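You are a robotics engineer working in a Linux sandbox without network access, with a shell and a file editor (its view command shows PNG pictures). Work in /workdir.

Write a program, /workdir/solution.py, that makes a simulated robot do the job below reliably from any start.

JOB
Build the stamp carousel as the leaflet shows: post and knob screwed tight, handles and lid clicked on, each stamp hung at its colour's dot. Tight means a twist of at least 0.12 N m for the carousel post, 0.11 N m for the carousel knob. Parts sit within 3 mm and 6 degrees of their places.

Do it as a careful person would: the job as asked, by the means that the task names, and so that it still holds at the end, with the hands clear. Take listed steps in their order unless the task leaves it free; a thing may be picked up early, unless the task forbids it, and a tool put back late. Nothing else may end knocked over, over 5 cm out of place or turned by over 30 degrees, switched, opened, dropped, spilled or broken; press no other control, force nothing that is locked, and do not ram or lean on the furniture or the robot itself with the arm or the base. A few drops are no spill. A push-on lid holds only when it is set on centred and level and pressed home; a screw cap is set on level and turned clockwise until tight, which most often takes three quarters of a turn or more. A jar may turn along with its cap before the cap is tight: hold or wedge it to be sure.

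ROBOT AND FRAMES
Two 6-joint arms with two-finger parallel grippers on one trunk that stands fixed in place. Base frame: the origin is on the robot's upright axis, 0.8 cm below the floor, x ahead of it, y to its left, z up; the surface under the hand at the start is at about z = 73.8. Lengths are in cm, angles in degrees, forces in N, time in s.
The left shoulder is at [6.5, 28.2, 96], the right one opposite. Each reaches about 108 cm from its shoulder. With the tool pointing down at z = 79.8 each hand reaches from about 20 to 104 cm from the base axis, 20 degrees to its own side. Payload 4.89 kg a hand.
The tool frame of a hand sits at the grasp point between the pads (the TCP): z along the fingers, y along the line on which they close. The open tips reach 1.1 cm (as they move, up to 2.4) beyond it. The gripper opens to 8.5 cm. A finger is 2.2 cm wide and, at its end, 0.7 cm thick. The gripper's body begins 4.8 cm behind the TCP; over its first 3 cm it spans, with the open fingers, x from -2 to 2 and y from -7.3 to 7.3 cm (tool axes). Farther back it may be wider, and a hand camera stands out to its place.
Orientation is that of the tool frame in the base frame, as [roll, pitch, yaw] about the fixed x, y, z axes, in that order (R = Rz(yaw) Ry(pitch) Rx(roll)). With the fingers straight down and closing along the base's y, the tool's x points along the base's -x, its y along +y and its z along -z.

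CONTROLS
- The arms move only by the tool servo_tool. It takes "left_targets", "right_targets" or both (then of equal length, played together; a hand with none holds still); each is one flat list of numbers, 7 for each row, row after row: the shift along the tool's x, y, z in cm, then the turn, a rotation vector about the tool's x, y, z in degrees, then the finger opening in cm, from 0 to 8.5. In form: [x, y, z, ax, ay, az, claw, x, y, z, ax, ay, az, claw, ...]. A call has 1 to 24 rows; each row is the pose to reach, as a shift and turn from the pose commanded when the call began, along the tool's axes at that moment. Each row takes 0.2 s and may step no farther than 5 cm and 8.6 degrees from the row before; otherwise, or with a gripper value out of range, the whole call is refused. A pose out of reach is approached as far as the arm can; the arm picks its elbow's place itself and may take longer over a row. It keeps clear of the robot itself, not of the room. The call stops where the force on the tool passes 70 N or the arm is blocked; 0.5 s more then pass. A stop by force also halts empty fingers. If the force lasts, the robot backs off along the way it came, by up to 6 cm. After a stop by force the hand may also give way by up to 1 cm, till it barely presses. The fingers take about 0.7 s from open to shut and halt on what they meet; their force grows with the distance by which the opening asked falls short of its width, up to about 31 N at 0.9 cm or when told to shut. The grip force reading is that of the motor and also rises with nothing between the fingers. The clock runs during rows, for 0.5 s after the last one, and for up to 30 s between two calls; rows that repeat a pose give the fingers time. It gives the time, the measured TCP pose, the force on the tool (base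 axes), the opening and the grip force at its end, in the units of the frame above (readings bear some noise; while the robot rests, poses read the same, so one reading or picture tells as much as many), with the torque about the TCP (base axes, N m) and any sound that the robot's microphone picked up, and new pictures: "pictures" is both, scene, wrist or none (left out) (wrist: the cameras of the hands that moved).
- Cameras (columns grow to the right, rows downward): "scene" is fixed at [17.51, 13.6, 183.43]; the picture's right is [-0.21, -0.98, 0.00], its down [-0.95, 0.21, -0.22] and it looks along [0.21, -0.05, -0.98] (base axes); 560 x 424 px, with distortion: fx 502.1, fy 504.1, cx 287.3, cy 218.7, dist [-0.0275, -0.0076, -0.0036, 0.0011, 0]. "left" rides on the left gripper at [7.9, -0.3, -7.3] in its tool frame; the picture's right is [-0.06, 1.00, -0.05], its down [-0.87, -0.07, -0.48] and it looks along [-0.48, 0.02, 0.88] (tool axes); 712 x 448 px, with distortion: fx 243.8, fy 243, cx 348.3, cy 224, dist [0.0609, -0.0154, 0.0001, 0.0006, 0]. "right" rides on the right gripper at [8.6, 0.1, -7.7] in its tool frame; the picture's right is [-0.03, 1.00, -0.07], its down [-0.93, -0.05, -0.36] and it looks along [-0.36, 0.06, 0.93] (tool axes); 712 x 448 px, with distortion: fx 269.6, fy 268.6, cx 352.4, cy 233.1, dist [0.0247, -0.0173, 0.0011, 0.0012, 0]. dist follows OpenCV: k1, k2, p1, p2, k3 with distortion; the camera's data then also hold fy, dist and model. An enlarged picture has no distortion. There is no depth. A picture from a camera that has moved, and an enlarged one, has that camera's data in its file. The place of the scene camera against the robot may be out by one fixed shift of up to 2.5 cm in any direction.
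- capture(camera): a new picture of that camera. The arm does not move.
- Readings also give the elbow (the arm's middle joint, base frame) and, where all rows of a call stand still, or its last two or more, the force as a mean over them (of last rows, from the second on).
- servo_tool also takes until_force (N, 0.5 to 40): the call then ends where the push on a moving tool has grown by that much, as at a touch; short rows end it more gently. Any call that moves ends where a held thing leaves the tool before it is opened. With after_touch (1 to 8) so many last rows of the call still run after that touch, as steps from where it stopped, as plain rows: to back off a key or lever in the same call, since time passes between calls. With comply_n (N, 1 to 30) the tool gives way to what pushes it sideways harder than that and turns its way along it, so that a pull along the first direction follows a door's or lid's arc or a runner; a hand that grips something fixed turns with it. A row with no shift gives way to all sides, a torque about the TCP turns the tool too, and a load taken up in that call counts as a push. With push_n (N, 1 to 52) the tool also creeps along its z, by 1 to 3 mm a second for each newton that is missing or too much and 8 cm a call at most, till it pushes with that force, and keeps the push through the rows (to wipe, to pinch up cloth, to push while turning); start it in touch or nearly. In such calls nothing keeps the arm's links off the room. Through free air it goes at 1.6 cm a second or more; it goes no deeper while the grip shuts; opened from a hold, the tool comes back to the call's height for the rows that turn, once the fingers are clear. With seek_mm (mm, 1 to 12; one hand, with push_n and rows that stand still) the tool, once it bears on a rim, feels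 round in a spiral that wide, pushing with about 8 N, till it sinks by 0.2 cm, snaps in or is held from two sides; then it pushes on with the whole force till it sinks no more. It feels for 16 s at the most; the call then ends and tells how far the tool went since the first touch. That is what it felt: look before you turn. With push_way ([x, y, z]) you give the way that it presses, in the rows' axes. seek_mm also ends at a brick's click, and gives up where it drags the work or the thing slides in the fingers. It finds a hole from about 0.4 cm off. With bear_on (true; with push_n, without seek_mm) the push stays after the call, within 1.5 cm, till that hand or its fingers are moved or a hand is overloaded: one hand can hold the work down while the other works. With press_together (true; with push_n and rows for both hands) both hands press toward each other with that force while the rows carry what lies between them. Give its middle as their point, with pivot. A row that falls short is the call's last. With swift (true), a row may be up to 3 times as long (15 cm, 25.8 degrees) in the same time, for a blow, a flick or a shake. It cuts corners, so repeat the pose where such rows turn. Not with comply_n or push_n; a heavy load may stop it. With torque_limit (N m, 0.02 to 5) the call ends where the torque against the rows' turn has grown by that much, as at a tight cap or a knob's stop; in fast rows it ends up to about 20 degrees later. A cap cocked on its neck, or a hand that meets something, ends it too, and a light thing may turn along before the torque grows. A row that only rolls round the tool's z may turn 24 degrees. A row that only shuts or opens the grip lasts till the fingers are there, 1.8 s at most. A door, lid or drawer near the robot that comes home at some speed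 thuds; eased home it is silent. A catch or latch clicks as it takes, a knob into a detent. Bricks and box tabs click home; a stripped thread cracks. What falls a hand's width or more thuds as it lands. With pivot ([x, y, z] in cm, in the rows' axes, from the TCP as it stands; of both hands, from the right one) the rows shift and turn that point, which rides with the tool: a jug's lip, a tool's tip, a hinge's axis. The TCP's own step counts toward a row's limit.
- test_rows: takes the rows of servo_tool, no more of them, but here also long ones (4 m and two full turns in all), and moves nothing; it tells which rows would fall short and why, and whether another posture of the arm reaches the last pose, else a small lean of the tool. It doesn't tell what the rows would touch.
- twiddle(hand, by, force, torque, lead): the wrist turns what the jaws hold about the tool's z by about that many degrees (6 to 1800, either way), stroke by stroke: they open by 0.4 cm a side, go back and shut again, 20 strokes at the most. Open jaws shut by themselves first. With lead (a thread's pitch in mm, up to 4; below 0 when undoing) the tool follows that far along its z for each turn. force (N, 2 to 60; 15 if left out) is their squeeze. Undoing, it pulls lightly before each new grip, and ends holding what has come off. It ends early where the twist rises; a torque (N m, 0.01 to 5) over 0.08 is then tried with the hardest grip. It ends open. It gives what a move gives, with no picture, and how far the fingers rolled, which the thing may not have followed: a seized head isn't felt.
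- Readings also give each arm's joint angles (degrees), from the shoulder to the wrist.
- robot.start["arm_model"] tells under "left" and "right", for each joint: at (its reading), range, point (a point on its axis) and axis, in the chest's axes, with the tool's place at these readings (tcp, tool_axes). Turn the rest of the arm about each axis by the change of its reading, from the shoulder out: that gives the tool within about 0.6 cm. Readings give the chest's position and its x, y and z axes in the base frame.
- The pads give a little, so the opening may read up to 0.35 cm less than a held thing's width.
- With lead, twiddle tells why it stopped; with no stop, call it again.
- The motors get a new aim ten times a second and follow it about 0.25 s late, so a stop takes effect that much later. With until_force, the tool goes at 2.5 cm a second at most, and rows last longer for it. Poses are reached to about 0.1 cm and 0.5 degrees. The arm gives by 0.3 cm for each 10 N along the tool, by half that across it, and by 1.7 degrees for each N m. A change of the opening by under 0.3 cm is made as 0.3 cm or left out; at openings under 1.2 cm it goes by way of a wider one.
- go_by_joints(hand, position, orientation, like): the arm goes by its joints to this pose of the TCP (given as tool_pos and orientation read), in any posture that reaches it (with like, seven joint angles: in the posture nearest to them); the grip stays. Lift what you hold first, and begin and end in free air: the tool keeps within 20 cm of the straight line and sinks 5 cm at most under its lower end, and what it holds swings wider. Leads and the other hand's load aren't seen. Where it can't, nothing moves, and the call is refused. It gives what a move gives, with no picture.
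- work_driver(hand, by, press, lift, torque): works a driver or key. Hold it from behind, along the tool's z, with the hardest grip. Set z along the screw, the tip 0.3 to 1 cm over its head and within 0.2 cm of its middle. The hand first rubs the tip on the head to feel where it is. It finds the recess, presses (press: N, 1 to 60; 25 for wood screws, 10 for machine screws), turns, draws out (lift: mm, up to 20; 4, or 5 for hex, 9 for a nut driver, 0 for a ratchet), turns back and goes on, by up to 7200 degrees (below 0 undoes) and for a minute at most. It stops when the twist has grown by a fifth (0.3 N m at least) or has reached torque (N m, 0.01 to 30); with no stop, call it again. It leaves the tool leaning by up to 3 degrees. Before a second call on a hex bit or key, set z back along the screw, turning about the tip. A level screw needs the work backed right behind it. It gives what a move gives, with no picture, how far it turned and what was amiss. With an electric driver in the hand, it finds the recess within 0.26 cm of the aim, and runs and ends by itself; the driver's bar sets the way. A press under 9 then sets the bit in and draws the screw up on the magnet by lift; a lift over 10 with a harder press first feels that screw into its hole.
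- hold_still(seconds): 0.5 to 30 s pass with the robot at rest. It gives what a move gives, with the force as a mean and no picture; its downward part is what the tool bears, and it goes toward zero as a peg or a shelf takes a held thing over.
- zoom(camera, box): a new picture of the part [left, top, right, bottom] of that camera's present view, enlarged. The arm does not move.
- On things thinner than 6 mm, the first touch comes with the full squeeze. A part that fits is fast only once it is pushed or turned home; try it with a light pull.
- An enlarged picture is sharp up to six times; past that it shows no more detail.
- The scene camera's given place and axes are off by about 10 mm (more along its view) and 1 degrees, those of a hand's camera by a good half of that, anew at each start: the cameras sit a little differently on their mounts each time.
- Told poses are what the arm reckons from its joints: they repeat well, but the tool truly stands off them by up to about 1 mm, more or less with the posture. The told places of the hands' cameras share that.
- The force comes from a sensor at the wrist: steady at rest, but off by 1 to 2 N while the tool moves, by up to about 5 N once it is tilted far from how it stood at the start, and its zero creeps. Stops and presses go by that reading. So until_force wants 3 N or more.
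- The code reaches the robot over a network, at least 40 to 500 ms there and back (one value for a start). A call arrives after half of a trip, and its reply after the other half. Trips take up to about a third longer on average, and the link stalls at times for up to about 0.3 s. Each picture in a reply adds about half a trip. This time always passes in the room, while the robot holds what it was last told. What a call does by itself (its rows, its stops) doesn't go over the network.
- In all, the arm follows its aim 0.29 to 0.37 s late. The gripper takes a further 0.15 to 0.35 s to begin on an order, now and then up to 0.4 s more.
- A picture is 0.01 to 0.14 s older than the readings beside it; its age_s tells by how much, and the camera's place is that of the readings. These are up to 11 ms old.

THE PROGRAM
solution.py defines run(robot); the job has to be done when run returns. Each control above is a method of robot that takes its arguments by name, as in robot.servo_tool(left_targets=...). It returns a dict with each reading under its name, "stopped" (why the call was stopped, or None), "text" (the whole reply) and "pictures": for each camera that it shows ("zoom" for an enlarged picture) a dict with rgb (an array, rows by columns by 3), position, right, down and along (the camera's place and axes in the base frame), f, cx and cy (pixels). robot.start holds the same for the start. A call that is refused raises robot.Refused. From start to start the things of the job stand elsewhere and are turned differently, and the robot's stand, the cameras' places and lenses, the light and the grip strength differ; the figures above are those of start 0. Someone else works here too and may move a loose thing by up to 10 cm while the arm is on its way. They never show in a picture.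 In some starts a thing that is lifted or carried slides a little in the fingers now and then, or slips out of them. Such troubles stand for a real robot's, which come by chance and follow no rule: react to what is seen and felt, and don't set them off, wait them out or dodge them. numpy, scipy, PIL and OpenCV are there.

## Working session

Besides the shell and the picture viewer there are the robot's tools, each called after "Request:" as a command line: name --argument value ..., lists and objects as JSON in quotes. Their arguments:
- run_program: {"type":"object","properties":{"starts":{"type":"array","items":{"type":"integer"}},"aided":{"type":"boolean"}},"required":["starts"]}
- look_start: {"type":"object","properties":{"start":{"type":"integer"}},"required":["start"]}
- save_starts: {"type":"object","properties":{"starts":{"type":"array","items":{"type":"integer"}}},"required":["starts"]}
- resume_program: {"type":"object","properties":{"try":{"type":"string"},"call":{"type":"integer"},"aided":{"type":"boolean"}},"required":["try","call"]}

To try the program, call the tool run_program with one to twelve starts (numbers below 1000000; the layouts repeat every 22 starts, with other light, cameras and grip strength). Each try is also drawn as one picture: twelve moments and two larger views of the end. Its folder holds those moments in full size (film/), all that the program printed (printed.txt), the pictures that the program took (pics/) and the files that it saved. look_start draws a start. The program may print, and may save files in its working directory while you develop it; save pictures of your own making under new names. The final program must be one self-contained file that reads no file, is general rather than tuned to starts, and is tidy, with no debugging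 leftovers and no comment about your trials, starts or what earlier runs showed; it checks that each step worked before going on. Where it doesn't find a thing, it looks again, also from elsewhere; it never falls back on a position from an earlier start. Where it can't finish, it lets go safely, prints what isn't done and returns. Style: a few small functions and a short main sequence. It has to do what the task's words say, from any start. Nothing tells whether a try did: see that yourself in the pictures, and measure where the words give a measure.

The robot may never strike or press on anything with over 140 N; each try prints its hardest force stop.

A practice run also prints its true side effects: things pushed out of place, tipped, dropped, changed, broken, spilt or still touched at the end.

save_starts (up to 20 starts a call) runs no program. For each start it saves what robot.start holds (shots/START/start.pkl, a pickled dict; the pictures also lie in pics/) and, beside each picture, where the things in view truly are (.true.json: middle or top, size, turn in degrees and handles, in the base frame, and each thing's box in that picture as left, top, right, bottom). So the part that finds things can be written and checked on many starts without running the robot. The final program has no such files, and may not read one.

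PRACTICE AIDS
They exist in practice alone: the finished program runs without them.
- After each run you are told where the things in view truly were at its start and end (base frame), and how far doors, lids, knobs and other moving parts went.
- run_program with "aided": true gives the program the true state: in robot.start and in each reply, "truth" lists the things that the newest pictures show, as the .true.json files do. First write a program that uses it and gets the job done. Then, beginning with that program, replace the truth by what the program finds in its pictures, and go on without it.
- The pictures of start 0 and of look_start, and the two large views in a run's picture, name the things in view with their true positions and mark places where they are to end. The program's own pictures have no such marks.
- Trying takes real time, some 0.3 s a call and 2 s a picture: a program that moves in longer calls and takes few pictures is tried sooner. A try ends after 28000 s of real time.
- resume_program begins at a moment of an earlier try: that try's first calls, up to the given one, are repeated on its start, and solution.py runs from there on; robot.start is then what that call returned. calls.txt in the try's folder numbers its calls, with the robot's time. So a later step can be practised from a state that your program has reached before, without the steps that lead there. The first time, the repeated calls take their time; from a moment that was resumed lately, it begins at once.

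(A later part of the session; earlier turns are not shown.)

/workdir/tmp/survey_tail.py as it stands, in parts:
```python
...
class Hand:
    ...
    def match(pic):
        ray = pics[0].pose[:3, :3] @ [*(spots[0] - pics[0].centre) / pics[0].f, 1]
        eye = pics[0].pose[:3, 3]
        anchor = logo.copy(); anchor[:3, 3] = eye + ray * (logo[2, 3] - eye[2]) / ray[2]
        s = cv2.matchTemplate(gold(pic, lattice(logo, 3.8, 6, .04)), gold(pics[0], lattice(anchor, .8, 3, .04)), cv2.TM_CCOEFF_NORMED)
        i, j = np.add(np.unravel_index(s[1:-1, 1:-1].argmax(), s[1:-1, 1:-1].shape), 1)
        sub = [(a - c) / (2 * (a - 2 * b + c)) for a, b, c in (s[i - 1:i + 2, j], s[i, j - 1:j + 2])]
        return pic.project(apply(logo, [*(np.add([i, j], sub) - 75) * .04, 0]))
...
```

View /workdir/tmp/end_lid.png

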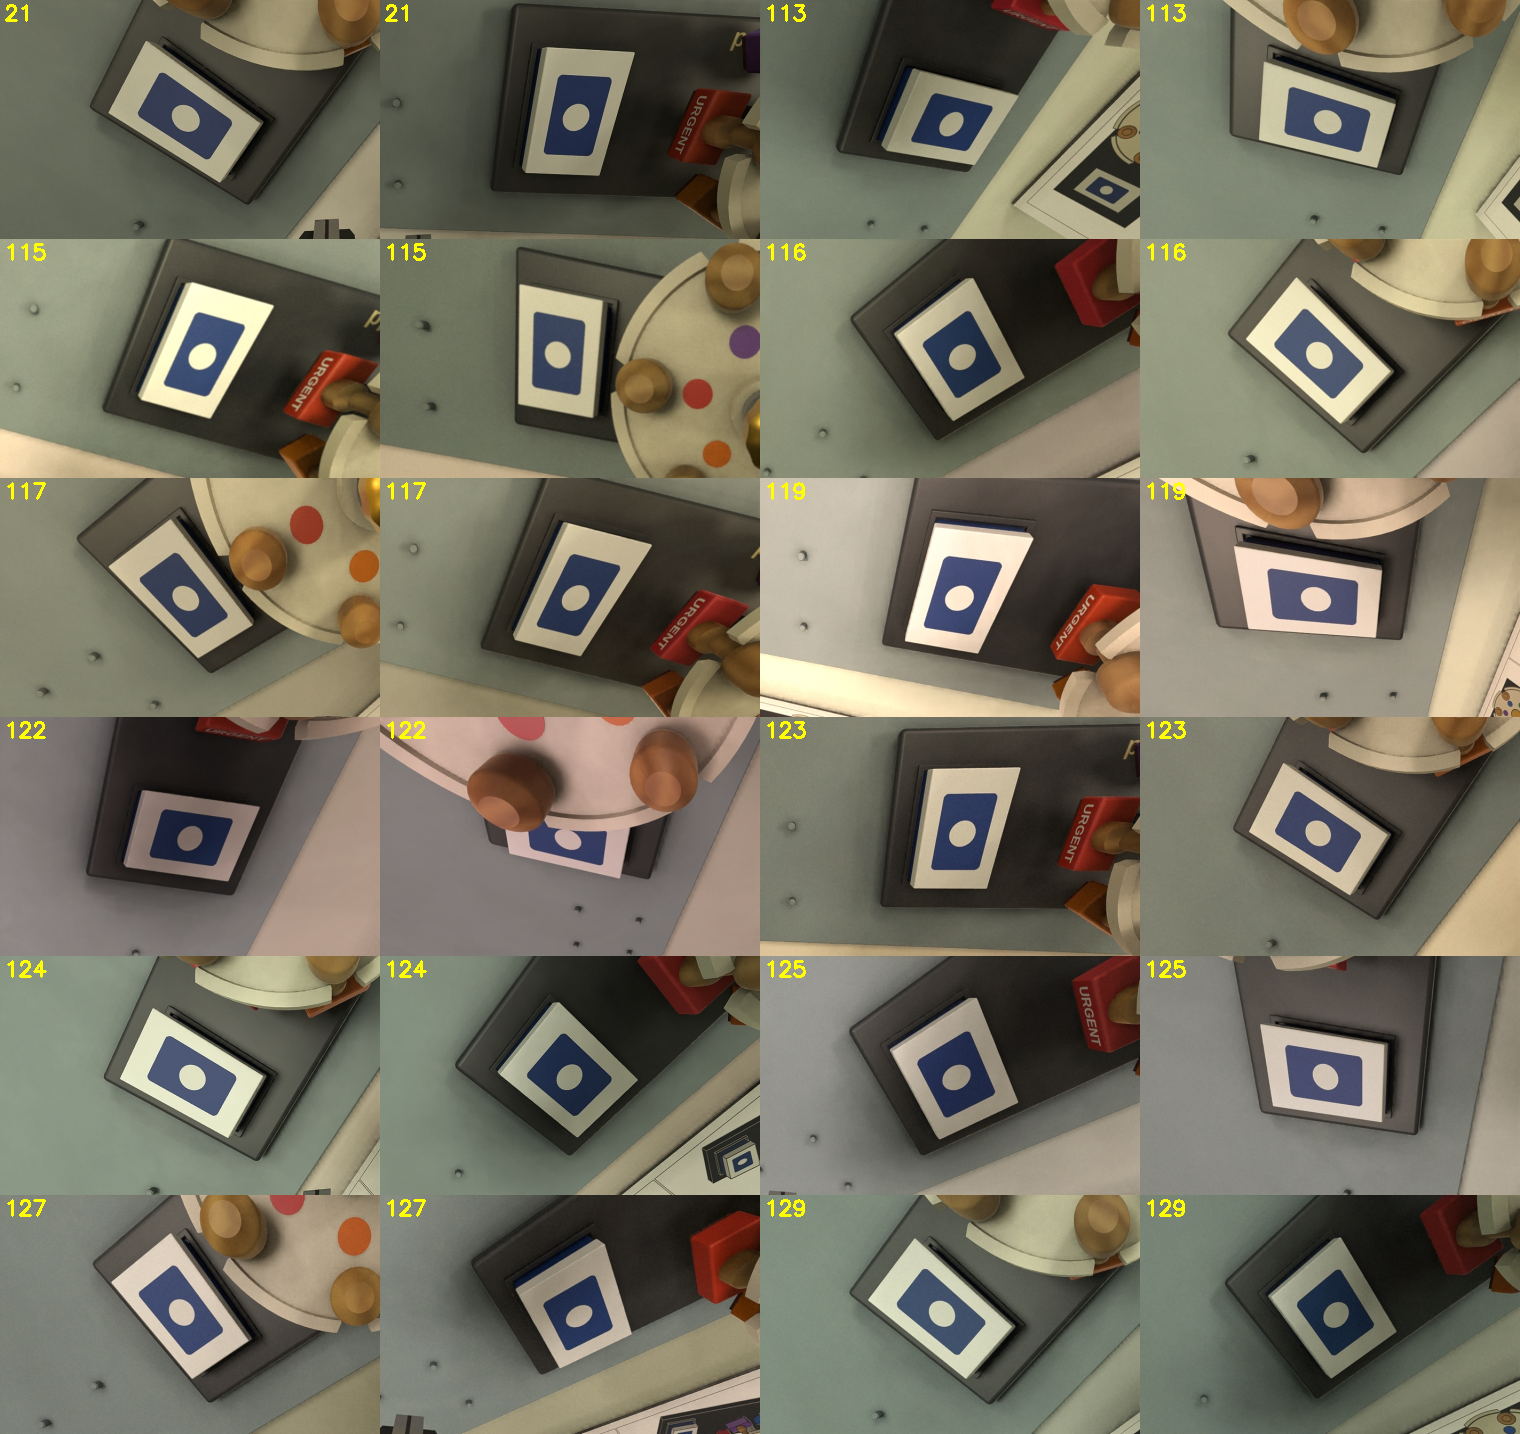

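View /workdir/tmp/end_disc.png

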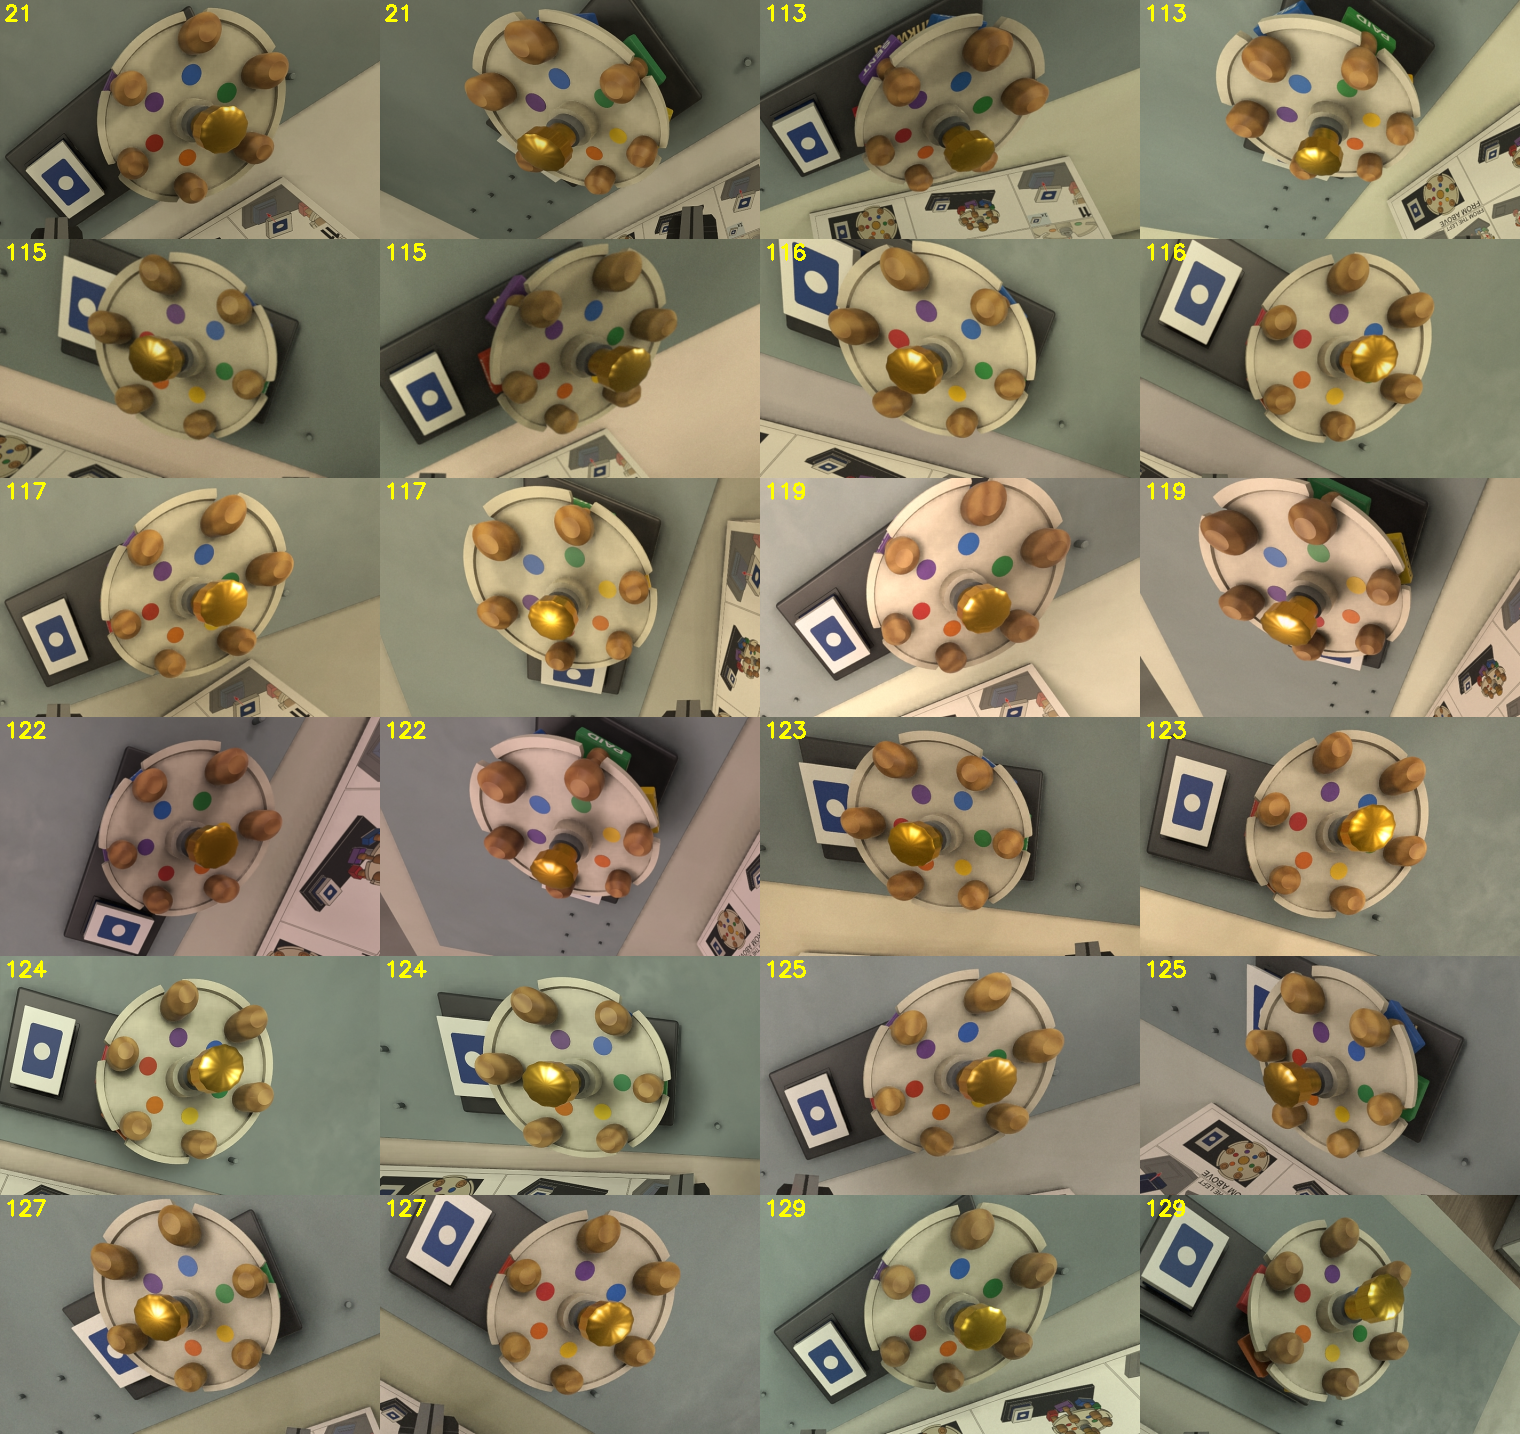

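```bash
cd /workdir && cat > tmp/q.py <<'E'
import glob,os,cv2,json,numpy as np
S=(21,113,115,116,117,119,122,123,124,125,127,129)
num=lambda f:int(os.path.basename(f).split('_')[0])
sift=cv2.SIFT_create(); ref=None; ims=[]
for s in S:
    f=sorted(glob.glob(f'runs/034_start{s}/pics/*zoom.png'),key=num)
    calls=[l.split() for l in open(f'runs/034_start{s}/calls.txt') if l[0].isdigit()]
    z=[i for i,c in enumerate(calls) if c[3]=='zoom']
    a,b=z[-17],z[-16]
    print(s,'lid press call lengths',[round(float(calls[i][1])-float(calls[i-1][1]),1) for i in range(a+1,b)])
    best=max(f[15:22],key=lambda p:len(sift.detect(cv2.imread(p),None)))
    im=cv2.imread(best); k,d=sift.detectAndCompute(im,None)
    if ref is None: ref=(k,d); cv2.imwrite('tmp/leaf21.png',cv2.resize(im,None,fx=2,fy=2,interpolation=cv2.INTER_CUBIC))
    m=cv2.BFMatcher(crossCheck=True).match(d,ref[1])
    H,_=cv2.findHomography(np.float32([k[x.queryIdx].pt for x in m]),np.float32([ref[0][x.trainIdx].pt for x in m]),cv2.RANSAC,2)
    w=cv2.warpPerspective(im,H,(712,448)).astype(float); w=np.uint8(np.clip(w*225/np.percentile(w[100:350,200:500],85,axis=(0,1)),0,255))
    w=np.ascontiguousarray(w[50:410,100:612]); cv2.putText(w,str(s),(4,20),0,.7,(0,0,255),2); ims.append(w)
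cv2.imwrite('tmp/leaves.png',np.vstack([np.hstack(ims[k:k+3]) for k in range(0,12,3)]))
E
python3 tmp/q.py; echo "reference (snap at 22 N):"; sed -n '1005,1012p' runs/033_start76/calls.txt | tr '\n' ';'
```

```text
21 lid press call lengths [3.9, 1.9, 1.9, 1.7, 3.0]
113 lid press call lengths [4.3, 1.9, 1.9, 1.8, 3.4]
115 lid press call lengths [4.2, 1.9, 1.9, 1.7, 3.7]
116 lid press call lengths [4.6, 2.3, 2.3, 2.2, 2.1, 3.6]
117 lid press call lengths [4.3, 1.9, 1.9, 2.0, 1.7, 3.3]
119 lid press call lengths [3.2, 2.6, 2.0, 2.2, 3.2, 5.3]
122 lid press call lengths [4.8, 2.3, 2.3, 2.3, 2.1, 3.9]
123 lid press call lengths [4.2, 2.2, 2.2, 1.9, 3.8]
124 lid press call lengths [4.8, 2.2, 2.3, 2.1, 3.5]
125 lid press call lengths [4.0, 2.0, 1.7, 3.3]
127 lid press call lengths [4.4, 2.1, 2.2, 1.9, 3.5]
129 lid press call lengths [4.3, 2.1, 2.0, 1.8, 3.3]
reference (snap at 22 N):
1005 2841.0 s servo_tool;1006 2846.8 s servo_tool;1007 2849.5 s servo_tool;1008 2849.6 s zoom;1009 2853.9 s servo_tool;1010 2855.8 s servo_tool;1011 2857.8 s servo_tool;1012 2859.5 s servo_tool;
```

View /workdir/tmp/leaves.png

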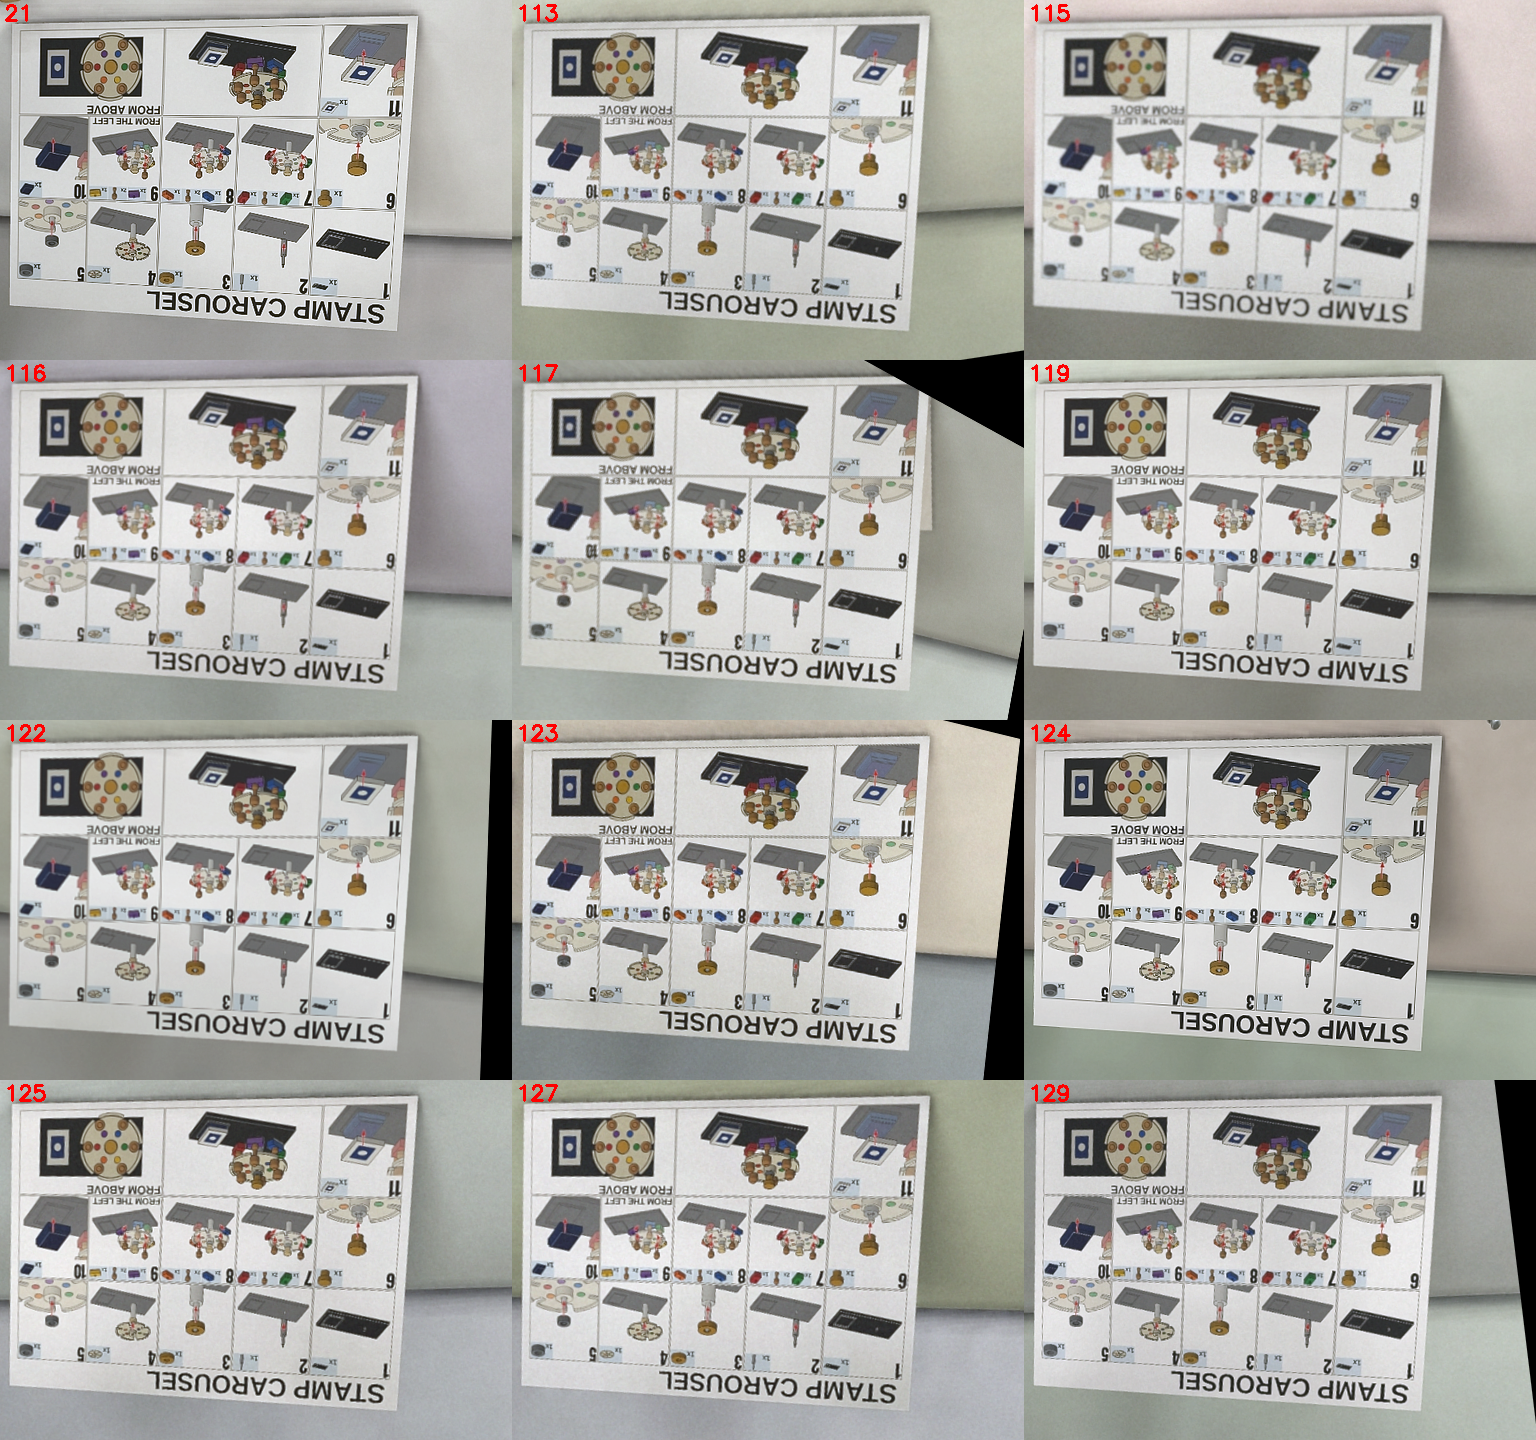

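```bash
cd /workdir && cat > tmp/q.py <<'E'
import glob,os,cv2,json,numpy as np
num=lambda f:int(os.path.basename(f).split('_')[0])
def sheet(s,sel,out,cols=6):
    f=sorted(glob.glob(f'runs/034_start{s}/pics/*zoom.png'),key=num); ims=[]
    for k in sel:
        im=cv2.resize(cv2.imread(f[k]),(254,160),interpolation=cv2.INTER_AREA); cv2.putText(im,str(k),(4,16),0,.5,(0,255,255),1); ims.append(im)
    while len(ims)%cols: ims.append(0*ims[0])
    cv2.imwrite(out,np.vstack([np.hstack(ims[k:k+cols]) for k in range(0,len(ims),cols)]))
sheet(21,list(range(42,54))+list(range(82,112)),'tmp/a.png')
sheet(122,range(-64,-28),'tmp/b.png')
E
python3 tmp/q.py
```

```text
(no output)
```

View /workdir/tmp/a.png

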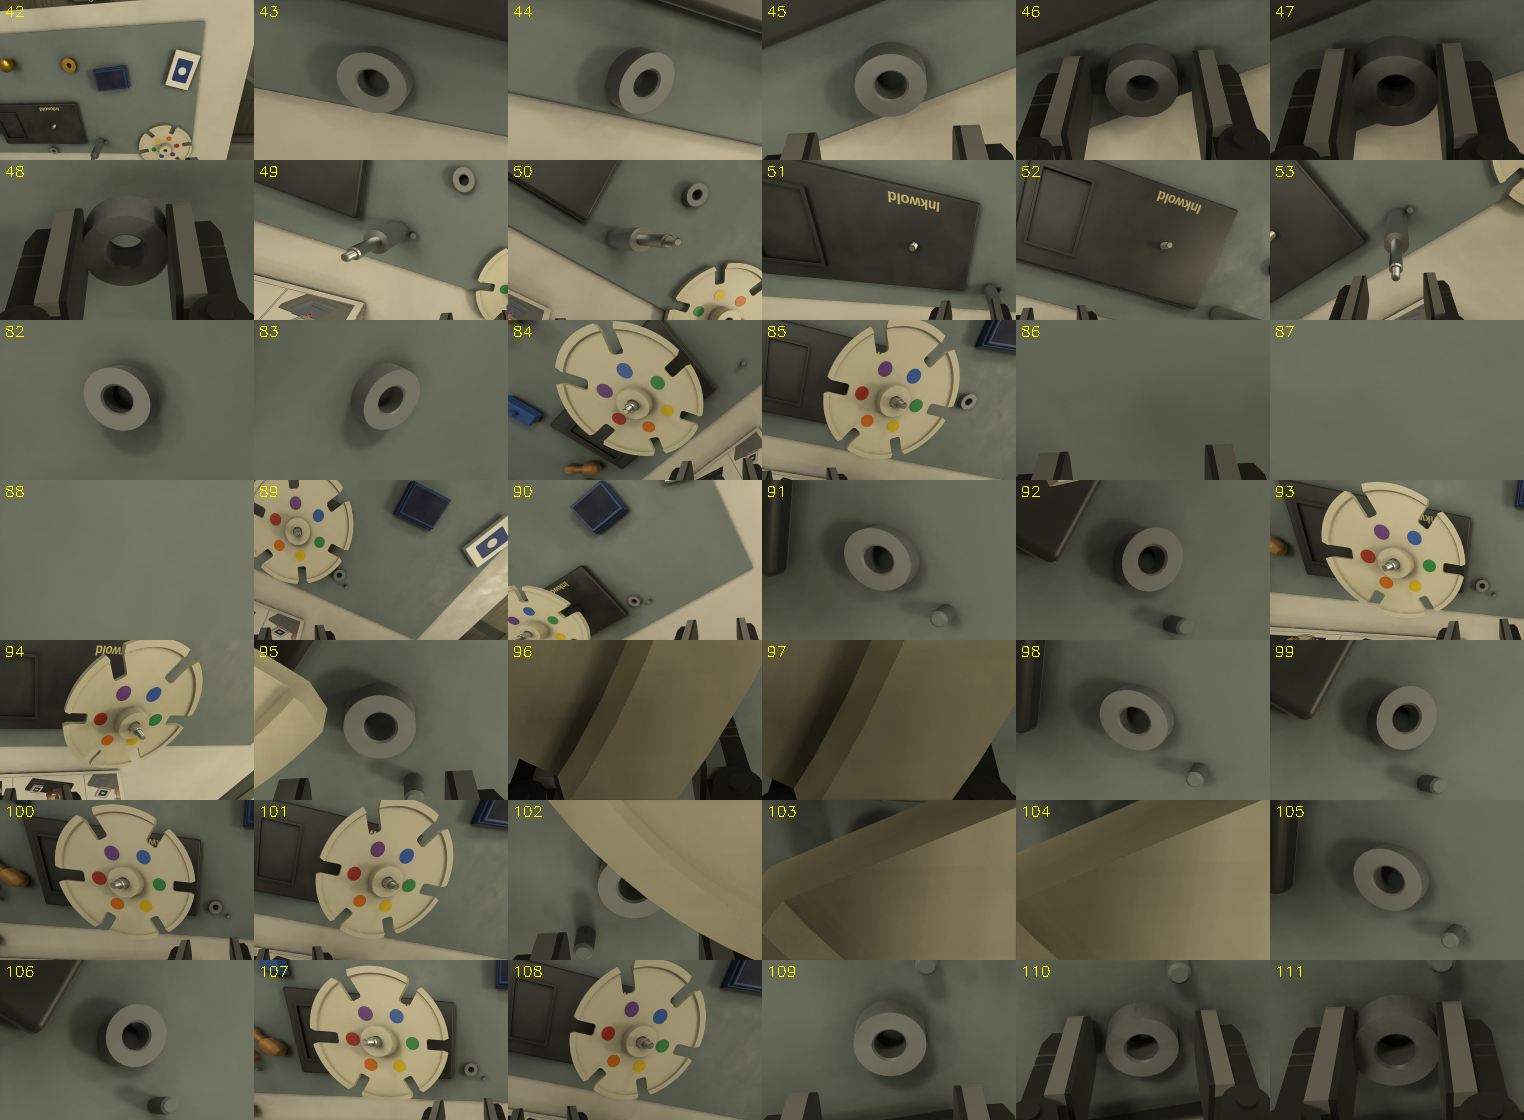

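View /workdir/tmp/b.png

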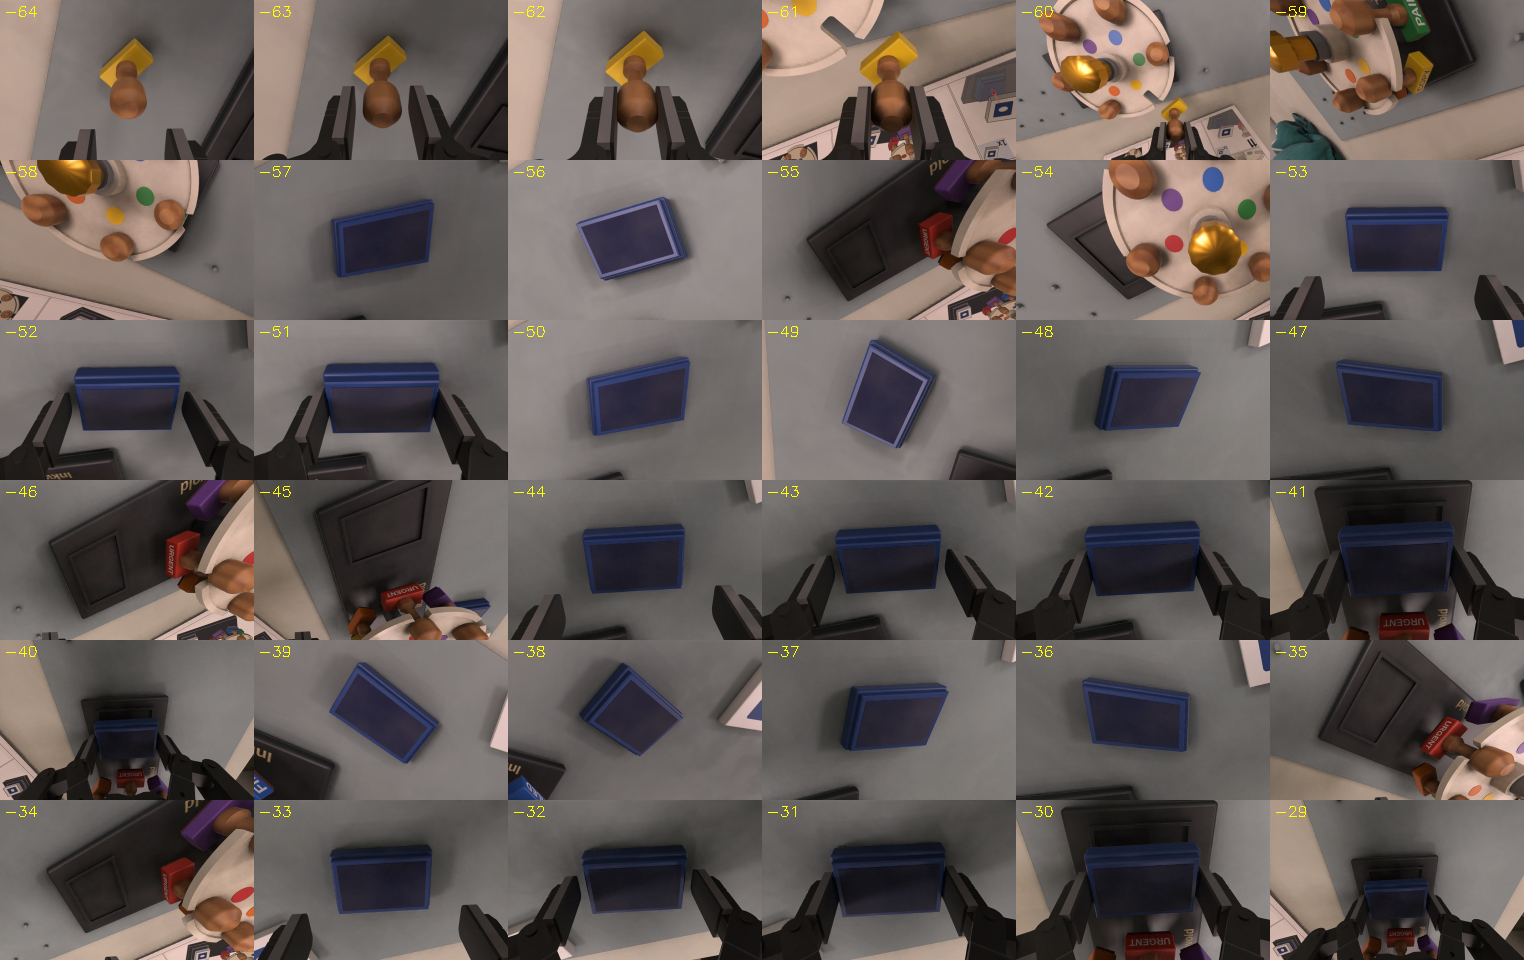

